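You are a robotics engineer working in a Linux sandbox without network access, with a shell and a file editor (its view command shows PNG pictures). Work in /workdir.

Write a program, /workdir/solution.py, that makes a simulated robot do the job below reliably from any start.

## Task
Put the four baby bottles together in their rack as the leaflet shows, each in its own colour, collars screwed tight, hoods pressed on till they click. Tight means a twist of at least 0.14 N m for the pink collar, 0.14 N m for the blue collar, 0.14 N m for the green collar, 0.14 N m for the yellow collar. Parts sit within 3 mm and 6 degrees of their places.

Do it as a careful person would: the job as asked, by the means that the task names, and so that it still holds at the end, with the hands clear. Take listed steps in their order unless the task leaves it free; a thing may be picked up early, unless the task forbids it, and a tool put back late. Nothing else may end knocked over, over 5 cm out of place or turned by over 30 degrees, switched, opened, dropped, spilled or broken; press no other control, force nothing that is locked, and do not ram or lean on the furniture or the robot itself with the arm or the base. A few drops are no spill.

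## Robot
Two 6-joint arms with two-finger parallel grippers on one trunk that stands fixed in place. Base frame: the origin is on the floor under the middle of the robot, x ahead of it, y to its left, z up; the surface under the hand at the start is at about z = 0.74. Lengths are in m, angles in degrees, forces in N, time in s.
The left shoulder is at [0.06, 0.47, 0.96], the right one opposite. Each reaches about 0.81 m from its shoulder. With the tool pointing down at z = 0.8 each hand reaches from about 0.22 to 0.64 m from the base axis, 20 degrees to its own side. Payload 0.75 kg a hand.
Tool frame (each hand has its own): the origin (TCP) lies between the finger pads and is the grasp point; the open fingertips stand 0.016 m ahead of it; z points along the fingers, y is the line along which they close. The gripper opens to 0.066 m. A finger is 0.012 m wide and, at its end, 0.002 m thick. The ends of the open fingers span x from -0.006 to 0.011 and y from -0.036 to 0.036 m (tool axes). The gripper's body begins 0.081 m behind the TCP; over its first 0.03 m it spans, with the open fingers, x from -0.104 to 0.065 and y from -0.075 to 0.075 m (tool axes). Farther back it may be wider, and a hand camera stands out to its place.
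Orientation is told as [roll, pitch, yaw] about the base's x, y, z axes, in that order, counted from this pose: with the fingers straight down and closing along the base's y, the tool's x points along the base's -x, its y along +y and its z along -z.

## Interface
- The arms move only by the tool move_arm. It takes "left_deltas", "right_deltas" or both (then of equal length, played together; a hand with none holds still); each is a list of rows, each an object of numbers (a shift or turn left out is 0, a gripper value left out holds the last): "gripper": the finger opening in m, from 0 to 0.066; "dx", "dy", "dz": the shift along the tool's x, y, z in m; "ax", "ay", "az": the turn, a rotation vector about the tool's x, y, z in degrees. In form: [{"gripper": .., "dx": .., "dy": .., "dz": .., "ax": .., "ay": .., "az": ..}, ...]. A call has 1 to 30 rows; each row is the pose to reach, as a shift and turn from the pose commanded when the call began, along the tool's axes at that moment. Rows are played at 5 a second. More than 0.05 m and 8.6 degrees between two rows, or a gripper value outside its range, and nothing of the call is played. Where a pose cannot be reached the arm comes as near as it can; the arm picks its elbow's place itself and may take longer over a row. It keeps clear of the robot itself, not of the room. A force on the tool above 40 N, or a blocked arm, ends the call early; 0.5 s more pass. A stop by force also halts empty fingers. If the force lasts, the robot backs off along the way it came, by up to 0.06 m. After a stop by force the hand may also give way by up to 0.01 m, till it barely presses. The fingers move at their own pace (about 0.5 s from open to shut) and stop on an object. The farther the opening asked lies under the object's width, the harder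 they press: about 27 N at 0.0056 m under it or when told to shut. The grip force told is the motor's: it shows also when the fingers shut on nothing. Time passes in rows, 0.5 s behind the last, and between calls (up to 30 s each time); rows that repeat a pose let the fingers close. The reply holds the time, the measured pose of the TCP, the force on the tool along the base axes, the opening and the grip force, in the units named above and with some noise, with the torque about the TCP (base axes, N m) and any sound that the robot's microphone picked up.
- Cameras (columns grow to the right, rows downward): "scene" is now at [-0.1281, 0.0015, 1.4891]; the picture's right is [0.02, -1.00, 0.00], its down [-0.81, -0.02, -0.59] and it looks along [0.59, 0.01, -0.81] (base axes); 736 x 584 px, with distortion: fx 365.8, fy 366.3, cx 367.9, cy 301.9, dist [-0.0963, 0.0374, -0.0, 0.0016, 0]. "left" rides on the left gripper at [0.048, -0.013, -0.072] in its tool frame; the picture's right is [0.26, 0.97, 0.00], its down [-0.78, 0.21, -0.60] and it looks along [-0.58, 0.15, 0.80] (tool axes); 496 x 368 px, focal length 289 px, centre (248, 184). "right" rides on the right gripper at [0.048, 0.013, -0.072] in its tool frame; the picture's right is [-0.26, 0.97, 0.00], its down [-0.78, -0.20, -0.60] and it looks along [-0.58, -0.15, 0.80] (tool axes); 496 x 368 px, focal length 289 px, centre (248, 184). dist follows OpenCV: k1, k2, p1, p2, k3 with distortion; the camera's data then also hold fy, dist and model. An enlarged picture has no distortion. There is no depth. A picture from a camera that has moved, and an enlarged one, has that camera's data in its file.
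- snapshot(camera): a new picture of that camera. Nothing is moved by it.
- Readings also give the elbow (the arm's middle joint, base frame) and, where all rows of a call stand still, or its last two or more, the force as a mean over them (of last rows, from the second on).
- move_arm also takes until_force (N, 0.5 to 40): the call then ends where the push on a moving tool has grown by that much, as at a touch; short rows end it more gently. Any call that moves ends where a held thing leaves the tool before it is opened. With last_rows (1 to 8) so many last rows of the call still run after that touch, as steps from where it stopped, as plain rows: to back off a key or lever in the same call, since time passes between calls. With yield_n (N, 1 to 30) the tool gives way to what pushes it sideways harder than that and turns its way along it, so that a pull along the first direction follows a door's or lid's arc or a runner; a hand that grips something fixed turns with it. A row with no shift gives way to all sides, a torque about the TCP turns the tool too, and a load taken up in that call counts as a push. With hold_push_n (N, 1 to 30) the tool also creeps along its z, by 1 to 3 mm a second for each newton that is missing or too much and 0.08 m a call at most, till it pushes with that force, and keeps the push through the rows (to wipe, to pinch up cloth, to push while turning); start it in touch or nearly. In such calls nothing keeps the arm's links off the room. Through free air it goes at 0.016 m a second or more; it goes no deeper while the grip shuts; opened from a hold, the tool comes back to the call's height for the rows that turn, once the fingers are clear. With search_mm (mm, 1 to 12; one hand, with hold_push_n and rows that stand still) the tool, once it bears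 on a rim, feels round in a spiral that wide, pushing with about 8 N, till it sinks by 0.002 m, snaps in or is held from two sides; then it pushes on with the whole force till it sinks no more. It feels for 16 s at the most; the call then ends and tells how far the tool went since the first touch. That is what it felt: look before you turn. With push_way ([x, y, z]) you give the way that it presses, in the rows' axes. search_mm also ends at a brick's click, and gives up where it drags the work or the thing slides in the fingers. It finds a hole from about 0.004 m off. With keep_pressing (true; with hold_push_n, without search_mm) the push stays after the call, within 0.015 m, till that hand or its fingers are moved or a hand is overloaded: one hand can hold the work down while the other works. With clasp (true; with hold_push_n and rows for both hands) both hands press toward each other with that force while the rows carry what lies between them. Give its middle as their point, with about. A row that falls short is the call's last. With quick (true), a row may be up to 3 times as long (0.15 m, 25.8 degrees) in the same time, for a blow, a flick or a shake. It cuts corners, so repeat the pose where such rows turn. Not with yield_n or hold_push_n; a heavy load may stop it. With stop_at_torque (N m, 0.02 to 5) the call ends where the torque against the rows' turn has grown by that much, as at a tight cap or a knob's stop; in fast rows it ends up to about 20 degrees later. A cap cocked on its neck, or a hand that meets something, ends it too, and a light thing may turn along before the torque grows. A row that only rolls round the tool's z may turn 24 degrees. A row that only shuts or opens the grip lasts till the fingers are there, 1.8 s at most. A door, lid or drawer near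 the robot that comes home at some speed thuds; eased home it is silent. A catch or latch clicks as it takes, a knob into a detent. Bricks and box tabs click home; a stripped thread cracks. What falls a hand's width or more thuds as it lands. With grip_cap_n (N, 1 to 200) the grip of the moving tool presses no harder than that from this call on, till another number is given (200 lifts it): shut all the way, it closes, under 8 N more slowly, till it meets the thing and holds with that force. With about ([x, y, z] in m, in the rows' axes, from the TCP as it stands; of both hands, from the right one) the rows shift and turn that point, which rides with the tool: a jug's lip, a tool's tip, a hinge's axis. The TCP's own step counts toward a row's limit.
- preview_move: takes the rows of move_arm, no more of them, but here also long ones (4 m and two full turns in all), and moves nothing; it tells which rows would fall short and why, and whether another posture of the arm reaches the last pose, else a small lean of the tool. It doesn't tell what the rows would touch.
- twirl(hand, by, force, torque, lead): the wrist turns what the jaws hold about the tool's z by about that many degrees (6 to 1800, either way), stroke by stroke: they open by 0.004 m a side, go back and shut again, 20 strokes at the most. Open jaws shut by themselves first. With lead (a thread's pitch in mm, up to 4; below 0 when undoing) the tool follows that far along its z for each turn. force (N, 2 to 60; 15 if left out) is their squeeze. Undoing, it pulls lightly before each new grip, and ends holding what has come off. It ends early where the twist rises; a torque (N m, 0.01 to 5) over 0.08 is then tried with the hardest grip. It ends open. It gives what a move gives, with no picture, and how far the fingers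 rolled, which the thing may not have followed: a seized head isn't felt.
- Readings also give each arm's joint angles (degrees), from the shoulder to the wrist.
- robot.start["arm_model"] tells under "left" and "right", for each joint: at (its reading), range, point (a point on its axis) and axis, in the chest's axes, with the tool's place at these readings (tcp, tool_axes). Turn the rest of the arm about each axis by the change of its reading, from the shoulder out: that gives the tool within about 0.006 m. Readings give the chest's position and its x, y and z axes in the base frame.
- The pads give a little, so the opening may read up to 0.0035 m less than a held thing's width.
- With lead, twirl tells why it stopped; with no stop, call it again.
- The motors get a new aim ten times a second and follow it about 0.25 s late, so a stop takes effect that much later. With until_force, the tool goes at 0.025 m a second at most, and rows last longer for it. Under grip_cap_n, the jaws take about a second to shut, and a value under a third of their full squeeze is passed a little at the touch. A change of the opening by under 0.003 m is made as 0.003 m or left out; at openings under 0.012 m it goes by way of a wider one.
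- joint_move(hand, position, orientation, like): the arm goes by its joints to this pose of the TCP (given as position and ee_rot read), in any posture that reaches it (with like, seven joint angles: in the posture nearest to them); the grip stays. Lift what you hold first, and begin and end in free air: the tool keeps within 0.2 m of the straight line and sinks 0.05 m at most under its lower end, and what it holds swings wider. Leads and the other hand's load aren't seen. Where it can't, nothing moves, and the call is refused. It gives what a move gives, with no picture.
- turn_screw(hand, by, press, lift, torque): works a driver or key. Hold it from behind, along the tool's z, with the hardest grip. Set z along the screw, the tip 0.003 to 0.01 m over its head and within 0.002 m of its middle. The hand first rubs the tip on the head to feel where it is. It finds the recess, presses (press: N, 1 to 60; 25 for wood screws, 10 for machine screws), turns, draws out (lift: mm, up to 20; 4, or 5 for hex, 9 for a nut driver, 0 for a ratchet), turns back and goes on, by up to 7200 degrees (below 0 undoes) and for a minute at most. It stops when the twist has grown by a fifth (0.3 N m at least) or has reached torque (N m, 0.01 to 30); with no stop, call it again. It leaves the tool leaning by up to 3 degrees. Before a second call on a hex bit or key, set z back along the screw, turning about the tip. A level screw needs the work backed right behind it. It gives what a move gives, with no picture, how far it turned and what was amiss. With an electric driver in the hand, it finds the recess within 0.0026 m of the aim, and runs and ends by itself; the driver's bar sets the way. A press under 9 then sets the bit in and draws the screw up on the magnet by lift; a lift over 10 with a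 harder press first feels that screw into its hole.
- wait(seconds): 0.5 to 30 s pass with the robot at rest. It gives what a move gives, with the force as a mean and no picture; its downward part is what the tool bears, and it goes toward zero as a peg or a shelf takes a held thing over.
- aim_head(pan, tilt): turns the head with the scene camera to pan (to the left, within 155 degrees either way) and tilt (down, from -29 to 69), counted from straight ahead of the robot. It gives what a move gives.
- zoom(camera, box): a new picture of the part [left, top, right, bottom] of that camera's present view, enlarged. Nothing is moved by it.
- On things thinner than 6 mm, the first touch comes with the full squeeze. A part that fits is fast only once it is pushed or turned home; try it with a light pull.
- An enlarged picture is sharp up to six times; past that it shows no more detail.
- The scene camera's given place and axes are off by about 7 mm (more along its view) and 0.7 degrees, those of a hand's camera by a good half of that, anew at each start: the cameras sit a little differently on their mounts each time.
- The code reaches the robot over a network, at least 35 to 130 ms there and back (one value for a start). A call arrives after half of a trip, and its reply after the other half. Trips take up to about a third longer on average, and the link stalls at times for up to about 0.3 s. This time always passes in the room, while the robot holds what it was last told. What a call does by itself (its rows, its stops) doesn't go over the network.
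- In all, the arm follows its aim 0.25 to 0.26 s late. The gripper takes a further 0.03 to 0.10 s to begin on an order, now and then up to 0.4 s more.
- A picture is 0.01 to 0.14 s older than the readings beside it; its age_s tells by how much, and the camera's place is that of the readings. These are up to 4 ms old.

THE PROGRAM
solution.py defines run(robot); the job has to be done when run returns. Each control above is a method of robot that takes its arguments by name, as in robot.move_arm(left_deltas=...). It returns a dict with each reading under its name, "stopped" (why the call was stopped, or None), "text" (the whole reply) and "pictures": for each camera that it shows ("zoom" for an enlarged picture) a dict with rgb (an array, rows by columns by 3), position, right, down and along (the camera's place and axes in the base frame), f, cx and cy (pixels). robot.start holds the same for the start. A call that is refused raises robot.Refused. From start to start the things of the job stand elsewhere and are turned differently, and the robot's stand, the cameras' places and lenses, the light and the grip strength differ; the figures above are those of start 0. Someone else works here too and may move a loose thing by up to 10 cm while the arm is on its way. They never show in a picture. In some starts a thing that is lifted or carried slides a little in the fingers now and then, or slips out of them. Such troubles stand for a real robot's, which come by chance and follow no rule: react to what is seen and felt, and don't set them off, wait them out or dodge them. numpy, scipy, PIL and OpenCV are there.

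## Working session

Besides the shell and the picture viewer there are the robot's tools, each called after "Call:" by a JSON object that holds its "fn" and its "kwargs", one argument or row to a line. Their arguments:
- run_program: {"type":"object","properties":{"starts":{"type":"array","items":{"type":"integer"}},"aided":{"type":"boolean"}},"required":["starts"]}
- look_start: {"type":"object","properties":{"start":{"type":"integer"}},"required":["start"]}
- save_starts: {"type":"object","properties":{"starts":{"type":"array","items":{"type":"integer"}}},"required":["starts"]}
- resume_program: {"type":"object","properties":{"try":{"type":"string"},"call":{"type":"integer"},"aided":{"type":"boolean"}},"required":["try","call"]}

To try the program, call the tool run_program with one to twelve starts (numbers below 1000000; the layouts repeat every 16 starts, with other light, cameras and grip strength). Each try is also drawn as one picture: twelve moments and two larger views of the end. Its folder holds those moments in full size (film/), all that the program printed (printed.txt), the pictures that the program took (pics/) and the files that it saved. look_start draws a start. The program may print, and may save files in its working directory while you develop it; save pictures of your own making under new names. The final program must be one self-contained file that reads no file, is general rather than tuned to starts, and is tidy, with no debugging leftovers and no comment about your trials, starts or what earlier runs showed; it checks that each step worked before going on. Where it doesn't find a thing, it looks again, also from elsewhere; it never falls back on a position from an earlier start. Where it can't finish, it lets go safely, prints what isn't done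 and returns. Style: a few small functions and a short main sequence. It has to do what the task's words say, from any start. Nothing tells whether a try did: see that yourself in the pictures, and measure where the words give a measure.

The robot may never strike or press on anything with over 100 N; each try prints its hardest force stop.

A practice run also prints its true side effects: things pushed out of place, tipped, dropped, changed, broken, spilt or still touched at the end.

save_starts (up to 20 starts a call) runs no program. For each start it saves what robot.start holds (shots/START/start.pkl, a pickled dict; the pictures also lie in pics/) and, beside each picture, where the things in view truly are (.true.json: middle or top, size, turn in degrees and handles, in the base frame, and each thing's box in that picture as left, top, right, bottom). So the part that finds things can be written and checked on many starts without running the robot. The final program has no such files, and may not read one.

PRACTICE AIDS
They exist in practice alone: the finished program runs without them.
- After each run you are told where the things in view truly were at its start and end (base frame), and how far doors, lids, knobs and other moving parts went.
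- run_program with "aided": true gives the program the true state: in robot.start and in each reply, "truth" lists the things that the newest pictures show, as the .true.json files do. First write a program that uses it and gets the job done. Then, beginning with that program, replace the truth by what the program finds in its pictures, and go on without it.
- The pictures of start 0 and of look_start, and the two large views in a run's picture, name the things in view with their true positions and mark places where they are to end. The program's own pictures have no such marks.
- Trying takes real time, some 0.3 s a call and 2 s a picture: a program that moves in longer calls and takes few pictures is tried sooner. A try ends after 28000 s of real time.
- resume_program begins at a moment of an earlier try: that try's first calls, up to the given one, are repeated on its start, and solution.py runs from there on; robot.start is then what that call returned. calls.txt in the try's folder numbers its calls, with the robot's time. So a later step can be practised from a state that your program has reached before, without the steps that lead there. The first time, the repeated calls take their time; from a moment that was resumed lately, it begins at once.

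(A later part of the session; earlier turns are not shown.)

```bash
cd /workdir && cat src/f_plan.py src/g_bench.py
```

```text
# ---------------------------------------------------------------- choosing grasps and ways

PAD = np.array([0.0025, 0, 0.010])
TIP_CORNERS = FINGER[2:4]
SPINS = [Pose([0, 0, 0], turn(UP * angle)) for angle in range(0, 360, 15)]
PLAY = 0.007  # of each open finger beside what it is to grip
Grip = namedtuple('Grip', 'width height force')
FROM_ABOVE = dict(bottle=Grip(0.0376, 0.084, 12), vent=Grip(0.0144, 0.0475, 9), teat=Grip(0.0296, 0.006, 6),
                  collar=Grip(0.0528, 0.003, 16), hood=Grip(0.05, 0.022, 9))  # height: of the fingertips
OVER_RIM = dict(teat=[Grip(0.0296, 0.008, 6)], collar=[Grip(0.0528, 0.008, 16)])
FROM_ANY_SIDE = dict(bottle=[(Grip(0.051, 0.04, 12), 70, 120)], teat=[(Grip(0.0366, 0.001, 7), 70, 130)],
                     vent=[(Grip(0.0076, 0.018, 12), 70, 130), (Grip(0.037, 0.044, 9), 30, 180)],
                     collar=[(Grip(0.0528, 0.006, 16), 80, 180)], hood=[(Grip(0.052, 0.01, 9), 70, 180)])  # of the pads
MOST_TILT = 50  # a part that is held more aslant than this has to be passed to the other hand
Plan = namedtuple('Plan', 'cost arm part grip grasp')


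def tool_on(height, tilt, tips=True):
    """The tool's pose in a part's axes: leaning off the axis by tilt, the fingertips or the pads at a height."""
    R = turn([0, -tilt, 0]) @ DOWNWARD
    return Pose(UP * (height - tips * ((TIP_CORNERS - PAD) @ R[2]).min()) - R @ PAD, R)


def all_round(frame, tool):
    return [frame @ spin @ tool for spin in SPINS]


def opening_for(width):
    return min(width + 2 * PLAY, OPEN)


def gripper_points(arm, width, play=0.):
    """Points on the fingers (the tips first), the body and the camera, in the tool's axes. The fingers take up the
    room from this width outward by their play."""
    fingers = [(PAD[0] + i * (0.007 + 0.24 * s), side * (width / 2 + j * (play + 0.002 + 0.33 * s)), 0.016 - s)
               for s in (0, 0.008, 0.016, 0.025, 0.035, 0.05, 0.065, 0.08) for i in (-1, 0, 1) for j in (0, 1) for side in (-1, 1)]
    body = list(itertools.product(np.linspace(-0.104, 0.065, 9), np.linspace(-0.075, 0.075, 8), [-0.081]))
    wrist = list(itertools.product((-0.06, 0, 0.06), (-0.06, 0, 0.06), (-0.13, -0.2)))
    camera = arm.mount.out(np.array(list(itertools.product((-0.02, 0, 0.02), (-0.02, 0, 0.02), (0, -0.03)))))
    return np.vstack([fingers, body, wrist, camera])


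def columns_of(things):
    return np.vstack([[[9, 9, 0, TABLE]]] + [thing.columns() for thing in things])


def clearance(points, columns):
    aside = np.linalg.norm(points[:, None, :2] - columns[:, :2], axis=2) - columns[:, 2]
    return np.maximum(aside, points[:, 2:] - columns[:, 3]).min()


def pose_costs(arm, poses, width, things, wall=np.inf, lift=0.05):
    """How poor each pose is: stretched, twisted, or near to things, the table or whatever stands behind a wall."""
    R, p = np.array([pose.R for pose in poses]), np.array([pose.p for pose in poses])
    way = p + R @ WRIST - arm.shoulder
    stretch = np.maximum(np.linalg.norm(way, axis=1), np.linalg.norm(way + UP * lift, axis=1))
    twist = np.degrees(np.arccos(np.clip((R[:, :2, 1] * unit(way[:, 1::-1] * [-1, 1])).sum(1), -1, 1)))
    costs = np.where(stretch < REACH, np.maximum(stretch - 0.57, 0) * 200 + twist * 0.03, np.inf)
    columns = columns_of(t for t in things if norm((t.middle - p.mean(0))[:2]) < 0.26)
    local = gripper_points(arm, width, PLAY)
    for i in np.flatnonzero(costs < np.inf):
        points = poses[i].out(local)
        room = min(clearance(points, columns), points[48:, 2].min() - FLOOR - 0.008,
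                   (wall + 0.2 * (points[:, 2] - TABLE) - points[:, 0]).min(), 4 * (points[:, 2].min() - FLOOR) + 0.008)
        costs[i] += max(0.014 - room, 0) * 800 + 40 * (room < 0.001)
    return costs


def cheapest(arm, poses, costs):
    """The cheapest of the poses that the arm can take, with its cost."""
    for i in np.argsort(costs)[:30]:
        if costs[i] < np.inf and arm.posture(poses[i]) is not None:
            return costs[i], poses[i]
    return np.inf, None


def carried_points(arm):
    points = gripper_points(arm, arm.width)
    if arm.held:
        r, z = arm.held.shape.skin.T
        points = np.vstack([points] + [arm.held.pose.out(spin.out(np.c_[r, 0 * r, z])) for spin in SPINS[::3]])
    return points


def travel(arm, goal, things, opening=None):
    """Goes up, across above all things, and down to the goal."""
    top, points, goal = columns_of(things)[:, 3].max(), carried_points(arm), arm.within_reach(goal)
    up, over = (arm.within_reach(pose.shifted(UP * max(top + 0.025 - pose.out(points)[:, 2].min(), 0))) for pose in (arm.pose, goal))
    arm.parked = False
    if norm(goal.p - arm.pose.p) < 0.045 and arm.sweep(arm.pose, goal) < 30:
        return arm.glide(goal, grip=opening)
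    if up.p[2] > arm.pose.p[2] + 0.005:
        arm.glide(up)
    arm.glide(over, goal, grip=opening, anew=True)


def viewpoint(arm, pose, part):
    """The pose, drawn back till the part lies well inside the hand camera's picture."""
    for _ in range(25):
        _, down, along = (pose @ arm.eye()).into(part.bulk)
        if down - part.shape.radius > -0.42 * along or pose.p[0] < 0.27:
            break
        pose = pose.shifted(unit(pose.R[:, 0] * [1, 1, 0]) * 0.01)
    return arm.within_reach(pose)


def park(arm, things):
    if not arm.parked:
        travel(arm, arm.facing(np.array([0.3, np.sign(arm.shoulder[1]) * 0.55, 1.04])), things)
    arm.parked = True


# ---------------------------------------------------------------- what stands where

class Bench:
    """The loose parts, the vent holders, the trays' rims, and for each colour the stack that has grown on its ring."""

    def __init__(self, rig):
        self.rig, self.loose, self.holders, self.rims, self.stacks = rig, [], [], [], {}
        self.edge, self.askew, self.done, self.surveyed = 0.2, [], set(), 0  # surveyed: the stacks' height by then
        self.missed, self.decoys = [], []  # finds that a closer look did not bear out, once and twice
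        self.failed, self.vacant = [], []  # grasps that did not work; spots that parts were taken from

    def carrier(self):
        return next((arm for arm in self.rig.arms if arm.held), None)

    def find(self, kind, colours):
        """The loose parts of this kind that fit one of these stacks; those that sit askew on a stack come first."""
        return [part for part in self.askew or self.loose if part.kind == kind and part.colour in (kind, *colours)]

    def replace(self, part, found):
        self.loose, self.askew = ([found if other is part else other for other in parts if found or other is not part]
                                  for parts in (self.loose, self.askew))

    def things(self, *but):
        return [t for t in self.loose + self.holders + sum(self.stacks.values(), []) if not any(t is b for b in but)]

    def rims_near(self, point):
        return [post for post in self.rims if norm((post.pose.p - point)[:2]) < 0.07]

    @property
    def span(self):
        return self.edge, self.edge + 0.42

    @property
    def rack(self):
        """The pose of the rack's middle, at the rings' foot."""
        feet = np.array([stack[0].pose.p for stack in self.stacks.values()])
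        spokes = (feet - feet.mean(0)) @ [1, 1j, 0]
        return Pose(feet.mean(0), turn(UP * np.angle(-(spokes ** 4).sum(), deg=True) / 4))

    def place_rack(self, pose):
        rack = self.rack
        for colour, stack in self.stacks.items():
            foot = pose.out(np.sign(rack.into(stack[0].pose.p)) * [0.045, 0.045, 0])
            self.stacks[colour] = [part.shifted(foot - stack[0].pose.p) for part in stack]

    def wall(self, part):
        """The x behind which the leaflet may stand."""
        return max(self.edge + 0.35, part.middle[0] + 0.035)

    def go(self, arm, goal, opening=None):
        park(self.rig.other(arm), self.things())
        travel(arm, goal, self.things(), opening)

    def overview(self):
        for arm in self.rig.arms:
            park(arm, self.things())
        return [self.rig.look(np.array([0.48, y, 0.77]), 0.48) for y in (0.03, 0.36, -0.35)]

    def find_rack(self):
        for _ in range(3):
            view = self.overview()[0]
            rings = find_parts([view], ALL_PARTS[:4], [], (0.25, 0.75))
            if len(rings) == 4 and all(abs(norm(r.middle - np.mean([r.middle for r in rings], 0)) - 0.0636) < 0.008 for r in rings):
                self.stacks = {ring.colour: [ring] for ring in rings}
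                return view
        raise Trouble('the rack is not to be seen')

    def follow_rack(self, view):
        """Finds the stacks again if they no longer stand where they stood."""
        parts = sum(self.stacks.values(), [])
        if len(parts) == 4:
            self.find_rack()
        elif seek(view, parts, 0.004)[1] < 0.5:
            shift = seek(view, parts, 0.11)[0]
            for colour, stack in self.stacks.items():
                stack = [part.shifted(shift) for part in stack]
                shift_more = seek(view, stack, 0.02)[0]
                self.stacks[colour] = [part.shifted(shift_more) for part in stack]
            self.askew = []
        self.place_rack(self.rack)

    def refine_rack(self, view, others=()):
        """Puts the rack's place right from a picture: by little, unless it has clearly moved.
        Gives how many of its parts show."""
        self.place_rack(self.rack.shifted(UP * (RING_FOOT - self.rack.p[2])))
        rack, marks = self.rack, [part for stack in self.stacks.values() for part in stack[:-1][:1] + stack[-1:]]
        found, J, r = sightings(view, marks, 0.014, [*self.things(*marks), *others]), [], []
        for i, place, weight in found:
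            turns = np.c_[np.cross(UP, marks[i].middle - rack.p), np.cross(marks[i].middle - view.pose.p, np.eye(3))]
            J.append(weight @ view.pose.R.T @ np.c_[np.eye(3), np.radians(turns) * 1000])
            r.append(weight @ (view.pose.into(marks[i].middle) - place) * 1000)
        wobble = [0.25 if view.arm else 0.02] * 3  # of the camera
        for spread in ([8, 8, 0.6, 4], [1.3, 1.3, 0.6, 0.8]):
            step = robust_step(np.vstack([np.diag(1 / np.array(spread + wobble)), *J]), np.concatenate([np.zeros(7), *r]))
            if norm(step[:4]) > (7 if view.arm else 0):
                break
        self.place_rack(rack.turned(turn(UP * step[3]), rack.p).shifted(step[:3] / 1000))
        note('refine', None, None, ''.join(marks[i].kind[0] for i, _, _ in found), step)
        return len(found)

    def check_stacks(self, view):
        """Takes parts off the books that no longer show on their stacks."""
        def shows(part):
            return seek(view, [part], 0.008, self.things(part))[1] > 0.55

        doubtful = [stack for stack in self.stacks.values() if len(stack) > 1 and not shows(stack[-1])]
        for stack in doubtful if len(doubtful) < 3 else []:
            while len(stack) > 1 and not shows(stack[-1]):
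                note('gone', None, stack[-1])
                self.done.discard(str(stack.pop()))

    def survey(self):
        views, wanted = self.overview(), list(ALL_PARTS)
        self.follow_rack(views[0])
        self.refine_rack(views[0])
        if not self.askew:
            self.check_stacks(views[0])
        known = sum(self.stacks.values(), self.askew)
        for part in known + [arm.held for arm in self.rig.arms if arm.held]:
            wanted.remove((part.kind, part.colour))
        self.loose = find_parts(views, wanted, known + self.decoys, self.span) + self.askew
        self.holders = [holder for view in views[::2] for holder in find_holders(view, self.span)]
        self.rims = [post for view, y in zip(views[1:], (0.3, -0.3)) for post in tray_rim(view, (self.edge + 0.2, y))]
        self.surveyed = min(map(len, self.stacks.values()))
        note('survey', views, self.things(), len(self.loose), 'of', len(wanted), len(self.holders))
        return views


def sightings(view, marks, radius, hiders=()):
    """Where the marks' middles lie in the camera's axes: (index, place, weight matrix) for each clear one."""
    shown = [mark for mark in marks if view.shows(view.pixel(mark.middle), 0)]
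    shift = seek(view, shown, radius, hiders)[0] if shown else np.zeros(3)
    marks, found = [mark.shifted(shift) for mark in marks], []
    for index, mark in enumerate(marks):
        if view.shows(view.pixel(mark.middle), 5):
            others = [*hiders, *(m for m in marks if m is not mark)]
            shift, score = seek(view, [mark], 0.002 + radius / 4, others)
            part, share, noise = fit([view], mark.shifted(shift), [10, 10, 10, 0.01, 0.01], others)
            if score > 0.45 and share > 0.55:
                noise = 4 * noise + dict(bottle=1.5, hood=0.8).get(part.kind, 0.3) ** 2 * np.eye(3)
                found.append((index, view.pose.into(part.middle), np.linalg.cholesky(np.linalg.inv(noise)).T @ view.pose.R))
    return found


def fingertips(arm, views):
    """The upper corners of the open fingers: where they are on the tool, and where its camera shows them."""
    lens, grey, found = views[0].seen_from(arm.eye()), np.sort([view.rgb.max(2) for view in views], 0)[-2].astype(np.uint8), []
    for side in (-1, 1):
        corner = TIP_CORNERS[0] + [0, side * OPEN / 2, 0]
        pixel, *along_edges = lens.pixel(corner + np.array([[0, 0, 0], [-0.01, 0, 0], [0.002, side * 0.004, -0.01]]))
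        left, top = (pixel - 35).astype(int)
        dark = cv2.threshold(grey[top:top + 70, left:left + 70], 0, 1, cv2.THRESH_BINARY_INV + cv2.THRESH_OTSU)[1]
        _, labels, boxes, _ = cv2.connectedComponentsWithStats(dark)
        points = np.argwhere(labels == 1 + boxes[1:, 4].argmax())[:, ::-1] + [left, top]
        found.append((corner, points[np.argsort(points @ unit(pixel - along_edges).sum(0))[-2:]].mean(0)))
    return lens, *map(np.array, zip(*found))


def adjust(rig, marks, seen, tips):
    """Finds the errors of the arms and the head, and the marks' places, that explain all sightings."""
    guess = np.r_[rig.left.errors, rig.right.errors, rig.errors, np.ravel([mark.middle * 1000 for mark in marks])]
    spread = np.r_[Arm.SPREAD, Arm.SPREAD, 5, 5, 12, 0.5, 0.5, 0.5]
    levels = 1000 * np.array([stances(mark.kind, True)[0][1] for mark in marks])
    leeway = np.array([0.5 if mark.kind == 'ring' else 2 for mark in marks])

    def misses(x):
        errors, middles = {rig.left: x[:17], rig.right: x[17:34]}, x[40:].reshape(-1, 3)
        out = [x[:40] / spread, (middles[:, 2] - levels) / leeway, (x[40:] - guess[40:]) / 30]
        for view, found in seen:
            arm = view.arm
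            eye = arm.real(view.q, errors[arm])[0] @ arm.eye(errors[arm]) if arm else rig.eye(x[34:40])
            out += [weight @ (eye.into(middles[i] / 1000) - place) * 1000 for i, place, weight in found]
        for arm, (lens, corners, pixels) in tips.items():
            out += list((lens.seen_from(arm.eye(errors[arm])).pixel(corners) - pixels) / 0.7)
        return np.concatenate(out)

    x = guess
    for _ in range(3):
        r = misses(x)
        x = x + robust_step(np.array([misses(x + 0.01 * e) - r for e in np.eye(len(x))]).T / 0.01, r)
    rig.left.errors, rig.right.errors, rig.errors = x[:17], x[17:34], x[34:40]
    note('adjust', None, None, [len(f) for _, f in seen], np.percentile(abs(misses(x)[40 + 4 * len(marks):]), [50, 90, 100]), x[34:40], misses(x)[-8:] * 0.7)
    return [mark.shifted(middle / 1000 - mark.middle) for mark, middle in zip(marks, x[40:].reshape(-1, 3))]


def calibrate(bench):
    """Looks at the parts from many poses, to learn how far the arms' and cameras' readings are off."""
    rig, views = bench.rig, bench.survey()
    rings = [stack[0] for stack in bench.stacks.values()]
    marks = rings + [part for part in bench.loose if part.kind != 'vent' and part.pose.lean < 1]
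    seen = [(view, sightings(view, marks, 0.003)) for view in views]
    rack, tips = bench.rack.p, {}
    for arm in rig.arms:
        own = np.mean([mark.middle for mark in marks if (mark.middle[1] - rack[1]) * arm.shoulder[1] > 0], 0)
        for count, (point, reach, z, tilt, roll) in enumerate((
                (rack, 0.52, 0.95, 0, 0), (rack, 0.58, 0.9, 15, 0), (rack, 0.54, 0.91, 0, 80), (rack, 0.54, 0.91, 0, -80),
                (own, 0.5, 0.94, 0, -90), (own, 0.42, 0.94, 0, 0), (own, 0.5, 0.94, 0, 90), (own, 0.44, 0.93, 25, 0))):
            way = (point - arm.shoulder) * [1, 1, 0]
            point = arm.shoulder * [1, 1, 0] + unit(way) * min(norm(way), reach) + UP * z
            bench.go(arm, arm.facing(np.minimum(point, [bench.edge + 0.26, 9, 9]), tilt, roll=roll), OPEN)
            view = arm.look()
            seen.append((view, sightings(view, marks, 0.06 if count < 2 else 0.03)))
            note('cal', view, marks, len(seen[-1][1]))
            if count == 7:
                tips[arm] = fingertips(arm, [view for view, _ in seen[-8:]])
            if count in (0, 1, 3, 7):
                marks = adjust(rig, marks, seen, tips)
        if sum(len(found) > 0 for view, found in seen if view.arm is arm) < 5:
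            raise Trouble(f'the {arm.side} hand\'s camera makes out too few parts')


def look_round(bench):
    """Finds the rack, the table's edge and the parts, before and after the calibration."""
    rig = bench.rig
    rig.call('aim_head', pan=0, tilt=48)
    rig.head = rig.robot.snapshot(camera='scene')['pictures']['scene']
    for step in (calibrate, Bench.survey):
        view = bench.find_rack()
        middles = np.array([stack[0].middle for stack in bench.stacks.values()])
        bench.edge = table_edge(view, (middles[:, 0].min() - 0.055, middles[:, 1].mean()))
        step(bench)
    bench.edge = max(bench.edge, min(part.middle[0] for part in bench.loose) - 0.1)
```

```bash
cd /workdir && cat src/h_handle.py
```

```text
# ---------------------------------------------------------------- picking up

SEATS = dict(bottle=-0.0005, vent=0.0553, teat=0.045, collar=-0.0078, hood=0.0145)  # above the foot of the part below
OVER_NECK = 0.014  # so far above its seat, a collar is clear of the teat's flange


def seated(bench, kind, colour):
    """A part of this kind as it would sit on the stack."""
    return Part(kind, kind if kind in TINTS else colour, Pose(bench.stacks[colour][-1].pose.p + UP * SEATS[kind]))


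def put_costs(bench, arm, kind, colour, tool):
    poses = all_round(seated(bench, kind, colour).pose, tool)
    return poses, pose_costs(arm, poses, FROM_ABOVE[kind].width, bench.things(*bench.stacks[colour]))


def grasps(kind, standing):
    """The grips for a part that stands or has fallen, each with a tilt and the tool's pose on the part."""
    for tilt in range(0, 46, 5) if standing else (*range(25, MOST_TILT, 5), *range(-25, -MOST_TILT, -5)):
        for grip in [FROM_ABOVE[kind], *OVER_RIM.get(kind, ())]:
            yield grip, tilt, tool_on(grip.height, tilt)
    for grip, least, most in [] if standing else FROM_ANY_SIDE[kind]:
        for tilt in (side * angle for angle in range(least, most + 1, 10) for side in (1, -1) if not MOST_TILT < angle < 70):
            yield grip, tilt, tool_on(grip.height, tilt, tips=False)


def plans(bench, arm, parts, colours, standing):
    """The ways to take one of the parts, each with the cost of the grasp and of getting the part to its place."""
    obstacles = {part: bench.things(part) + bench.rims_near(part.middle) for part in parts}
    for grip, tilt, tool in grasps(parts[0].kind, standing):
        direct = abs(tilt) <= MOST_TILT
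        puts = {c: put_costs(bench, arm, parts[0].kind, c, tool)[1].min() for c in colours if direct}
        for part in parts:
            cost = (min(puts[c] for c in colours if part.colour in (c, part.kind)) + 0.12 * abs(tilt - 12) if direct
                    else 20 + 0.3 * max(90 - abs(tilt), 0)) + 5 * (grip is not FROM_ABOVE[part.kind])
            poses = [pose for pose in all_round(part.pose, tool) if pose.lean > 130]
            for pose, more in zip(poses, pose_costs(arm, poses, grip.width, obstacles[part], bench.wall(part)) if poses else ()):
                more += sum(15 * (pose.R[:, 1] @ failed.R[:, 1]) ** 4 + 15 * (norm(turn_of(pose.R @ failed.R.T)) < 25)
                            for failed in bench.failed if norm(pose.p - failed.p) < 0.02)
                yield Plan(cost + more + (0 if standing else 0.1 * (180 - pose.lean) + 15 * abs(pose.R[2, 1])), arm, part, grip, pose)


def best_plan(bench, parts, colours):
    options = []
    for arm, standing in itertools.product(bench.rig.arms, (True, False)):
        near = [part for part in parts if norm(part.middle - arm.shoulder) < 0.8 and (part.pose.lean < 35) == standing]
        options += plans(bench, arm, near, colours, standing) if near else []
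    for plan in sorted(options, key=lambda plan: plan.cost)[:150]:
        if plan.cost < np.inf and plan.arm.sweep(plan.grasp.shifted(UP * 0.05), plan.grasp) < 60:
            return plan
    raise Trouble(f'there is no way to take the {parts[0]}')


def examine(bench, plan):
    """Looks at the part from above its grasp, and gives it as it is found there."""
    arm, part = plan.arm, plan.part
    top = max(part.columns()[:, 3].max(), FLOOR + 0.065)
    bench.go(arm, viewpoint(arm, plan.grasp.shifted(UP * (top + 0.02 - plan.grasp.out(TIP_CORNERS)[:, 2].min())), part), OPEN)
    view, others = arm.look(), bench.things(part)
    pixels = view.pixel(part.bulk + np.array(list(itertools.product(np.arange(-0.03, 0.03, 0.0025), repeat=2))) @ np.eye(3)[:2])
    shift, score = seek(view, [part], 0.012, others)
    options = [(part.shifted(shift), score, 0)]
    if part not in bench.askew and (part.kind == 'vent' or part.pose.lean > 35):
        options += guesses(view, part.kind, part.colour, pixels, False, others)
    upright, aslant = ([3, 3, 2, 8, 8],) * 2 if part in bench.askew else ([5, 5, 2, 0.1, 0.1], [5, 5, 2.5, 8, 4])
    fits = [fit([view], found, aslant if found.pose.lean > 1 else upright, others)[:2] + (score,) for found, score, _ in options]
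    found, share, score = max(fits, key=lambda f: f[1] + f[2] - 0.15 * (f[0].pose.lean > 120))
    note('examine', view, found, ' '.join(f'({f[0].pose.lean:.0f} {f[0].pose.p[2]:.3f} {f[1]:.2f} {f[2]:.2f})' for f in fits), (found.middle - part.middle) * 1000)
    if score < 0.45 or share < 0.4:
        bench.replace(part, None)
        (bench.decoys if any(norm(part.middle - other.middle) < 0.01 for other in bench.missed) else bench.missed).append(part)
        raise Trouble(f'the {part} is not where it was')
    r, z = found.shape.skin.T
    sunk = FLOOR - (found.pose.out(np.outer(z, UP))[:, 2] - r * norm(found.pose.axis[:2])).min()
    if sunk > 0 and found.pose.lean > 35:  # one picture tells little of how far away a thing is
        found = found.shifted((view.pose.p - found.bulk) * sunk / (view.pose.p - found.bulk)[2])
    bench.replace(part, found)
    return found


def close_in(arm, grip, grasp):
    """Goes to the grasp, and shuts the fingers if nothing has kept them from it."""
    arm.glide(grasp, step=0.008)
    if norm(arm.pose.p - grasp.p) < 0.0065:
        arm.settle(grasp, 0.0015, 2)
    note('at', None, None, (arm.pose.p - grasp.p) * 1000, arm.force)
    if norm(arm.pose.p - grasp.p) < 0.0055:
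        arm.shut(grip.force)
    note('shut', None, None, arm.width, (arm.pose.p - grasp.p) * 1000)


def take_hold(arm, part, grip, grasp, back, others=()):
    """Comes in to the grasp from this far back, with a last look on the way, and shuts the fingers.
    Gives whether they hold the part."""
    arm.grip(opening_for(grip.width), grip_cap_n=200)
    arm.glide(grasp.shifted(back))
    found, share, _ = fit([arm.look()], part, [1.5, 1.5, 1, 0.3, 0.3], others)
    note('last', arm.view, found, round(share, 2), (found.bulk - part.bulk) * 1000, arm.width)
    if share < 0.25:
        raise Trouble(f'the {part} is no longer there')
    grasp, soft = grasp.shifted(found.bulk - part.bulk), part.kind == 'teat'
    arm.settle(grasp.shifted(back), 0.0015, 3)
    close_in(arm, grip, grasp)
    if soft and arm.width > grip.width + 0.001:  # the fingertips have caught its flange
        grasp, found = (thing.shifted(unit(back) * 0.003) for thing in (grasp, found))
        arm.grip(opening_for(grip.width), grip_cap_n=200)
        close_in(arm, grip, grasp)
    if not (-0.008 if soft else -0.0055) < arm.width - grip.width < (0.001 if soft else 0.005):
        arm.grip(opening_for(grip.width))
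        arm.move(grasp.shifted(back), step=0.01)
        return False
    held = arm.pose.inv() @ found.pose
    held = held @ Pose([0, 0, 0], turn(UP * (heading(held.R[1]) - 90)))
    held = held.shifted([0, -held.out(UP * grip.height)[1], 0])
    squash = 1 + soft * np.clip(0.95 - arm.width / grip.width, 0.04, 0.15) * np.array([0.4, -1, 0.25])
    arm.held, arm.held_width, arm.seen, arm.mishaps = Part(part.kind, part.colour, held, squash), arm.width, None, 0
    return True


def held_from_above(arm):
    return arm.held.pose.lean > 180 - MOST_TILT - 7


def watch_load(arm):
    """Looks whether the held part has slid or tipped in the fingers since the last look."""
    view = arm.look()
    if arm.seen:
        arm.held = arm.held.at(arm.pose.inv() @ track(*arm.seen, view, arm.load, arm.pose.out(PAD)).pose)
    arm.seen = view, arm.load
    return view


def swung(view, part, pads):
    """The part as it shows if it has swung far round between the pads; else None."""
    options = [part.at(part.pose.turned(turn(pads.R[:, 1] * angle), pads.p)) for angle in range(-120, 121, 10)]
    found = sorted(((*seek(view, [option], 0.016, (), option.pose.R.T[::2] * [[0.25], [1]]), option) for option in options), key=lambda f: -f[1])
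    fits = [fit([view], option.shifted(shift), [1.5, 1, 3, 2, 3], axes=option.pose.R) for shift, score, option in found[:4] if score > 0.6]
    note('swung', None, None, [(round(norm(turn_of(f[0].pose.R @ part.pose.R.T))), round(f[1], 2)) for f in fits], [round(f[1], 2) for f in found[:4]])
    return max([(None, 0.6), *fits], key=lambda f: f[1])[0]


def check_hold(arm, others):
    """Looks how the part sits in the fingers."""
    first, view, part = not arm.seen, watch_load(arm), arm.load
    found, share, _ = fit([view], part, [1, 0.4, 1, 0.3, 0.4], others, axes=part.pose.R)
    slid = part.shifted(seek(view, [part], 0.012, others, part.pose.R.T[::2])[0])
    slid, better, _ = fit([view], slid, [3, 0.6, 4, 0.6, 5], others, (7, 5, 3, 2, 1.5, 1.5), part, part.pose.R)
    note('hold', view, found, round(share, 2), part.pose.R.T @ (found.pose.p - part.pose.p) * 1000, round(better, 2), part.pose.R.T @ (slid.pose.p - part.pose.p) * 1000, turn_of(slid.pose.R @ part.pose.R.T) @ part.pose.R, arm.width)
    if better > share + (0.15 if first else 0.35):
        found, share = slid, better
    if share < 0.35 and not first:
        found = swung(view, part, arm.pose @ Pose(PAD)) or found
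    arm.held = part.at(arm.pose.inv() @ found.pose)
    arm.seen = view, arm.load
    return view


def take(bench, parts, colours):
    """Picks up the handiest of the parts. Gives the arm that holds it."""
    plan = best_plan(bench, parts, colours)
    for _ in range(3):
        before = plan
        plan = best_plan(bench, [examine(bench, plan)], colours)
        note('plan', None, plan.part, plan.arm.side, round(plan.cost, 1), round(180 - plan.grasp.lean), plan.grip.width, round(180 - (plan.part.pose.inv() @ plan.grasp).lean))
        if plan.arm is before.arm and norm(plan.grasp.p - before.grasp.p) < 0.012 and norm(turn_of(plan.grasp.R @ before.grasp.R.T)) < 35:
            break
    _, arm, part, grip, grasp = plan
    back = part.pose.axis * (part.shape.height - grip.height + 0.008) if part.pose.lean < 35 else -grasp.axis * 0.03
    if plan.arm is not before.arm or arm.sweep(arm.pose, grasp) > 50:
        bench.go(arm, grasp.shifted(back + UP * 0.02))
    elif arm.pose.p[2] > grasp.p[2] + back[2] + 0.02:
        arm.glide(arm.within_reach(grasp.shifted(back * [1, 1, 0] + UP * (arm.pose.p[2] - grasp.p[2]))))
    if not take_hold(arm, part, grip, grasp, back, bench.things(part)):
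        bench.failed.append(grasp)
        raise Trouble(f'the fingers do not get hold of the {part}')
    cocked = part.kind == 'collar' and part in bench.askew  # lifted far, it would take the teat along
    bench.replace(part, None)
    if part.in_holder:
        bench.holders.append(Part('holder', None, Pose([*part.pose.p[:2], FLOOR])))
    elif part.middle[2] < FLOOR + 0.06:
        bench.vacant.append(part.middle)
    check_hold(arm, bench.things())
    arm.glide(arm.within_reach(arm.pose.shifted(UP * (OVER_NECK if cocked else 0.05))), step=0.012)
    return arm


def meeting(bench, giver, taker, colours):
    """The giver's pose in free air, and the taker's pose on the part, in which it gets the part from above its top."""
    kind, options = giver.held.kind, []
    grip, mine = FROM_ABOVE[kind], giver.held.pose.inv()
    giver_points = cKDTree(mine.out(gripper_points(giver, giver.width, PLAY / 2)))
    frames = [Pose([min(bench.edge + 0.14, 0.44), 0, 0.99], turn([-np.sign(taker.shoulder[1]) * lean, 0, 0])) for lean in range(0, 101, 25)]

    def strains(arm, poses):
        return pose_costs(arm, poses, 0.03, bench.things(), bench.edge + 0.35, 0) + [
            12 * (1 + pose.axis[2]) + 8 * pose.axis[1] * np.sign(arm.shoulder[1]) for pose in poses]

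    gives = [(frame, all_round(frame, mine), strains(giver, all_round(frame, mine))) for frame in frames]
    for tilt in (10, 20, 30, 40, -10, -20, -30, -40):
        tool = tool_on(grip.height, tilt)
        cost = min(put_costs(bench, taker, kind, c, tool)[1].min() for c in colours if giver.held.colour in (c, kind)) + 0.1 * abs(tilt - 15)
        gaps = np.array([giver_points.query((spin @ tool).out(gripper_points(taker, grip.width, PLAY)))[0] for spin in SPINS])
        tight = np.maximum(0.01 - gaps.min(1), 0) * 2000 + np.maximum(0.045 - gaps[:, 60:].min(1), 0) * 400
        tight[gaps[:, 60:].min(1) < 0.028] = np.inf
        for frame, poses, a in gives:
            takes = all_round(frame, tool)
            b = strains(taker, takes)
            options += [(cost + a[i] + b[j] + tight[j - i], poses[i], takes[j], SPINS[j - i] @ tool)
                        for i, j in itertools.product(range(len(SPINS)), repeat=2)]
    for cost, give, get, tool in sorted(options, key=lambda option: option[0])[:300]:
        if cost < np.inf and giver.posture(give) is not None and taker.posture(get) is not None:
            note('meeting', None, giver.held, round(cost, 1), round(180 - mine.lean), round(180 - tool.lean), round(np.degrees(np.arccos(give.axis @ get.axis))), giver.posture(give), taker.posture(get))
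            return give, tool
    raise Trouble(f'the hands cannot pass the {giver.held}')


def hand_over(bench, giver, colours):
    """Passes a part that was picked up lying to the other hand. Gives that arm."""
    taker, grip = bench.rig.other(giver), FROM_ABOVE[giver.held.kind]
    give, tool = meeting(bench, giver, taker, colours)
    axis = giver.held.pose.axis
    bench.go(giver, give)
    check_hold(giver, [])
    part, views = giver.load, []
    if axis @ giver.held.pose.axis < 0.95:
        raise Trouble(f'the {part} has swung round in the fingers')
    back = -(part.pose @ tool).axis * (part.shape.height - grip.height + 0.014)
    travel(taker, (part.pose @ tool).shifted(back + unit(back) * 0.07), bench.things(), OPEN)
    for extra in (0.025, 0):
        taker.glide((part.pose @ tool).shifted(back + unit(back) * extra), step=0.015)
        views.append(taker.look())
        starts = [giver.load.shifted(part.pose.axis * along) for along in (-0.004, 0, 0.004)]
        starts = [start.shifted(seek(views[-1], [start], 0.012, (), part.pose.R.T[:2])[0]) for start in starts]
        part, share, _ = max((fit(views, start, [5, 5, 5, 5, 5]) for start in [part, *starts]), key=lambda f: f[1])
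        note('offered', views[-1], part, round(share, 2), (part.pose.p - giver.load.pose.p) * 1000, turn_of(part.pose.R @ giver.load.pose.R.T))
    if share < 0.4 or not take_hold(taker, part, grip, part.pose @ tool, back):
        raise Trouble(f'the {taker.side} hand does not get hold of the {part}')
    giver.held = None
    giver.grip(opening_for(giver.width))
    giver.glide(giver.pose.shifted(-giver.pose.axis * 0.06), step=0.012)
    giver.glide(giver.within_reach(giver.pose.shifted([0, np.sign(giver.shoulder[1]) * 0.1, 0])))
    park(giver, bench.things())
    check_hold(taker, [])
    return taker


# ---------------------------------------------------------------- putting in place

def locate(bench, view, colour, others=()):
    """Puts the rack's place right from a picture, and then that of one stack's top part. Gives how well that fits."""
    count = bench.refine_rack(view, others)
    top = bench.stacks[colour][-1]
    found, share, _ = fit([view], top, [1.5, 1.5, 0.5, 0.1, 0.1], [*bench.things(top), *others])
    note('locate', view, found, round(share, 2), (found.pose.p - top.pose.p) * 1000)
    if count < 2 and share < 0.5:
        raise Trouble('the rack is not where it was')
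    if share > 0.5 and top.kind not in ('ring', 'bottle'):
        bench.stacks[colour][-1] = top.shifted((found.pose.p - top.pose.p) * [1, 1, 0])
    return share


def side_view(arm, pose, target):
    """A pose near this one from which the target shows past the fingers and what they hold."""
    def worth(option):
        eye = option @ arm.eye()
        points = target.outline(eye.p, [arm.held.at(option @ arm.held.pose)])[0]
        shown = arm.view.sees(arm.view.seen_from(eye).pixel(points)[None]).sum() if len(points) else 0
        return shown / (len(target.outline(eye.p)[0]) + 1) - 2.5 * norm(option.p - pose.p)
    return max((viewpoint(arm, pose.shifted(pose.R @ [x, y, 0] * [1, 1, 0]), target)
                for x in (0, 0.03, 0.06) for y in (-0.07, -0.05, -0.03, 0, 0.03, 0.05, 0.07)), key=worth)


def put_plan(bench, arm, colours):
    """The tool's pose that seats the held part, and the colour of that stack."""
    options = []
    for colour in (c for c in colours if arm.held.colour in (c, arm.held.kind)):
        poses, costs = put_costs(bench, arm, arm.held.kind, colour, arm.held.pose.inv())
        options.append((*cheapest(arm, poses, costs + [0.5 * (norm(turn_of(p.R @ arm.pose.R.T)) > 10) for p in poses]), colour))
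    _, pose, colour = min(options, key=lambda option: option[0])
    if pose is None:
        raise Trouble(f'the {arm.held} cannot be brought to its place')
    return pose, colour


def bring(bench, arm, pose, colour):
    """Carries the held part to its stack, looks at both, and goes right above. Gives the height above its seat."""
    foot = (pose @ arm.held.pose).p
    top = columns_of(thing for thing in bench.things() if norm((thing.middle - foot)[:2]) < 0.25)[:, 3].max()
    bench.go(arm, side_view(arm, pose.shifted(UP * (top + 0.015 - foot[2])), bench.stacks[colour][-1]))
    locate(bench, check_hold(arm, bench.things()), colour, [arm.load])
    pose, clear = put_plan(bench, arm, [colour])[0], columns_of(bench.stacks[colour])[:, 3].max() + 0.006 - foot[2]
    arm.glide(arm.within_reach(pose.shifted(UP * (arm.pose.p[2] - pose.p[2]))), pose.shifted(UP * clear), step=0.02)
    if arm.held.kind != 'collar':
        return clear
    arm.settle(pose.shifted(UP * clear), 0.002, 2)
    arm.move(pose.shifted(UP * OVER_NECK), step=0.006)
    return OVER_NECK


def put(bench, arm, colours):
    """Sets the held part on the stack where it belongs."""
    kind, (pose, colour) = arm.held.kind, put_plan(bench, arm, colours)
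    there = kind == 'collar' and norm(arm.load.pose.p - (pose @ arm.held.pose).p) < 2 * OVER_NECK
    bench.rig.clicked = False
    lower(bench, arm, colour, OVER_NECK if there else bring(bench, arm, pose, colour))
    let_go(arm, max(SHAPES[kind].height - FROM_ABOVE[kind].height, 0.02) + 0.015)
    if not check_seat(bench, arm, colour, seated(bench, kind, colour)):
        raise Trouble(f'the {kind} does not sit on the {colour} stack')
    bench.refine_rack(arm.view)


def push_on(arm, goal, level, push):
    """Lowers the held part, and pushes lightly. Gives whether its foot has come down to the level."""
    arm.move(goal.shifted(UP * min(arm.pose.p[2] - goal.p[2], 0.01)), step=0.005)
    if arm.load.pose.p[2] - level < 0.015:
        arm.move(goal, step=0.005)
        arm.move(goal, goal, push=push)
    note('down', arm.look(), arm.load, (arm.load.pose.p - (goal @ arm.held.pose).p) * 1000, arm.force)
    return arm.load.pose.p[2] - level < 0.004


def ease_on(arm, goal, level, push):
    """As push_on, but bit by bit: a collar tips in the fingers where one side lands on a rim, and is moved that way."""
    lean = arm.load.pose.lean
    for height in (0.007, 0.003, 0, 0, 0):
        arm.move(goal.shifted(UP * height), step=0.004)
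        if not height:
            arm.move(goal, goal, push=push + 4 * (lean > 4.5))
        watch_load(arm)
        before, lean, above = lean, arm.load.pose.lean, arm.load.pose.p[2] - level
        note('down', arm.view, arm.load, height, (arm.pose.p - goal.p) * 1000, round(above * 1000, 1), arm.load.pose.axis[:2] * 57.3, arm.force)
        if above > height + 0.006:
            break
        if lean > max(4.5, before + 2 if height else 0):
            arm.move(arm.pose.shifted(UP * 0.003))
            goal = goal.shifted(-0.002 * unit(arm.load.pose.axis * [1, 1, 0]))
            arm.settle(goal.shifted(UP * (above + 0.003)), 0.001, 2)
        elif not height:
            return above < 0.004
    return False


def lower(bench, arm, colour, clear):
    """Lowers the held part from this height onto its seat, or as near as the fingers can follow it.
    If it lands on a rim, tries round about."""
    stack, down = columns_of(bench.stacks[colour]), ease_on if arm.held.kind == 'collar' else push_on
    for aside in (np.zeros(3), *(0.003 * spin.R[:, 0] for spin in SPINS[::4])):
        pose = put_plan(bench, arm, [colour])[0]
        fingers, seat = pose.out(gripper_points(arm, arm.width)), (pose @ arm.held.pose).p
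        drop = next(height for height in np.arange(0, 1, 0.001) if clearance(fingers + UP * height, stack) > 0.0015)
        arm.settle(pose.shifted(aside + UP * clear), 0.0008, 4, arm.held.pose.p)
        note('above', None, None, (arm.load.pose.p - seat) * 1000)
        if down(arm, pose.shifted(aside + UP * drop), seat[2] + drop, 0 if drop else 3):
            return
        clear = max(arm.load.pose.p[2] - seat[2] + 0.006, OVER_NECK)
        arm.move(arm.pose.shifted(UP * (seat[2] + clear - arm.load.pose.p[2])), step=0.005)
        watch_load(arm)
    raise Trouble(f'the {arm.held} does not go down')


def let_go(arm, rise, opening=None):
    pose = arm.pose
    arm.move(pose, pose)
    arm.held = None
    arm.grip(opening or opening_for(arm.width))
    arm.move(arm.within_reach(pose.shifted(UP * rise)), step=0.012)


def set_down(bench, arm):
    """Sets the held part down on a free spot, standing or lying as the hand can."""
    check_hold(arm, bench.things())
    shape, things, options = arm.held.shape, bench.things(), [(np.inf, None)]
    for spot, (lean, height) in itertools.product([*bench.vacant, bench.rack.p + [0.135, 0, 0]], shape.rests()):
        middle = np.r_[spot[:2], FLOOR + height + 0.002]
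        rests = [Pose(middle, spin.R @ turn([0, lean, 0])) @ Pose(-shape.middle) for spin in SPINS[::2 if lean else len(SPINS)]]
        poses = [pose for rest in rests for pose in all_round(rest, arm.held.pose.inv()) if pose.lean > 130]
        crowding = 1000 * max(shape.bound - clearance(np.r_[spot[:2], 0][None], columns_of(things + bench.rims_near(spot))), 0)
        if poses:
            options.append(cheapest(arm, poses, pose_costs(arm, poses, arm.width, things) + crowding + 0.2 * lean))
    pose = min(options, key=lambda option: option[0])[1]
    if pose is None:
        raise Trouble(f'there is no place to set the {arm.held} down')
    bench.go(arm, pose.shifted(UP * 0.06))
    arm.move(pose, step=0.008)
    note('set down', None, arm.load, arm.load.middle, round(arm.load.pose.lean))
    let_go(arm, 0.06)


def leaning(part):
    """The ways a part may sit askew."""
    pivot = part.bulk if part.kind == 'vent' else part.pose.p
    return [part.at(part.pose.turned(turn(spin.R[:, 0] * lean), pivot).shifted(UP * lean * 0.00012))
            for lean in dict(vent=(10, 20), teat=(13, 26), collar=(10,), hood=(12,)).get(part.kind, ()) for spin in SPINS[::2]]


def check_seat(bench, arm, colour, part):
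    """Looks whether the part sits so on the stack; in doubt, from a second side. One that sits askew counts as loose."""
    others, views, pose = bench.things(), [], arm.pose.shifted(UP * 0.01)
    for yaw in (0, 50 * np.sign(arm.shoulder[1])):
        arm.glide(viewpoint(arm, pose.turned(turn(UP * yaw), pose.p), part), grip=OPEN)
        views.append(arm.look())
        shift = seek(views[0], [part], 0.003, others)[0]
        upright, share, _ = fit(views, part.shifted(shift), [2, 2, 1.5] + [1.5 if leaning(part) else 0.1] * 2, others, prior=part)
        options = sorted(((option, *seek(views[0], [option], 0.003, others)) for option in leaning(part)), key=lambda o: -o[2])
        found, most = max([(upright, share + 0.1)] + [fit(views, option.shifted(shift), [3, 3, 3, 5, 5], others)[:2]
                                                     for option, shift, _ in options[:2]], key=lambda f: f[1])
        well = found.pose.lean < 7 and norm(found.bulk - part.bulk) < 0.006
        note('seat', views[-1], found, round(share, 2), round(most, 2), (found.bulk - part.bulk) * 1000, round(found.pose.lean, 1))
        if well and most > 0.7:
            break
    if well and most > 0.4:
        bench.stacks[colour].append(part)
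    elif most > 0.5:
        bench.askew.append(found)
    return well and most > 0.4
```

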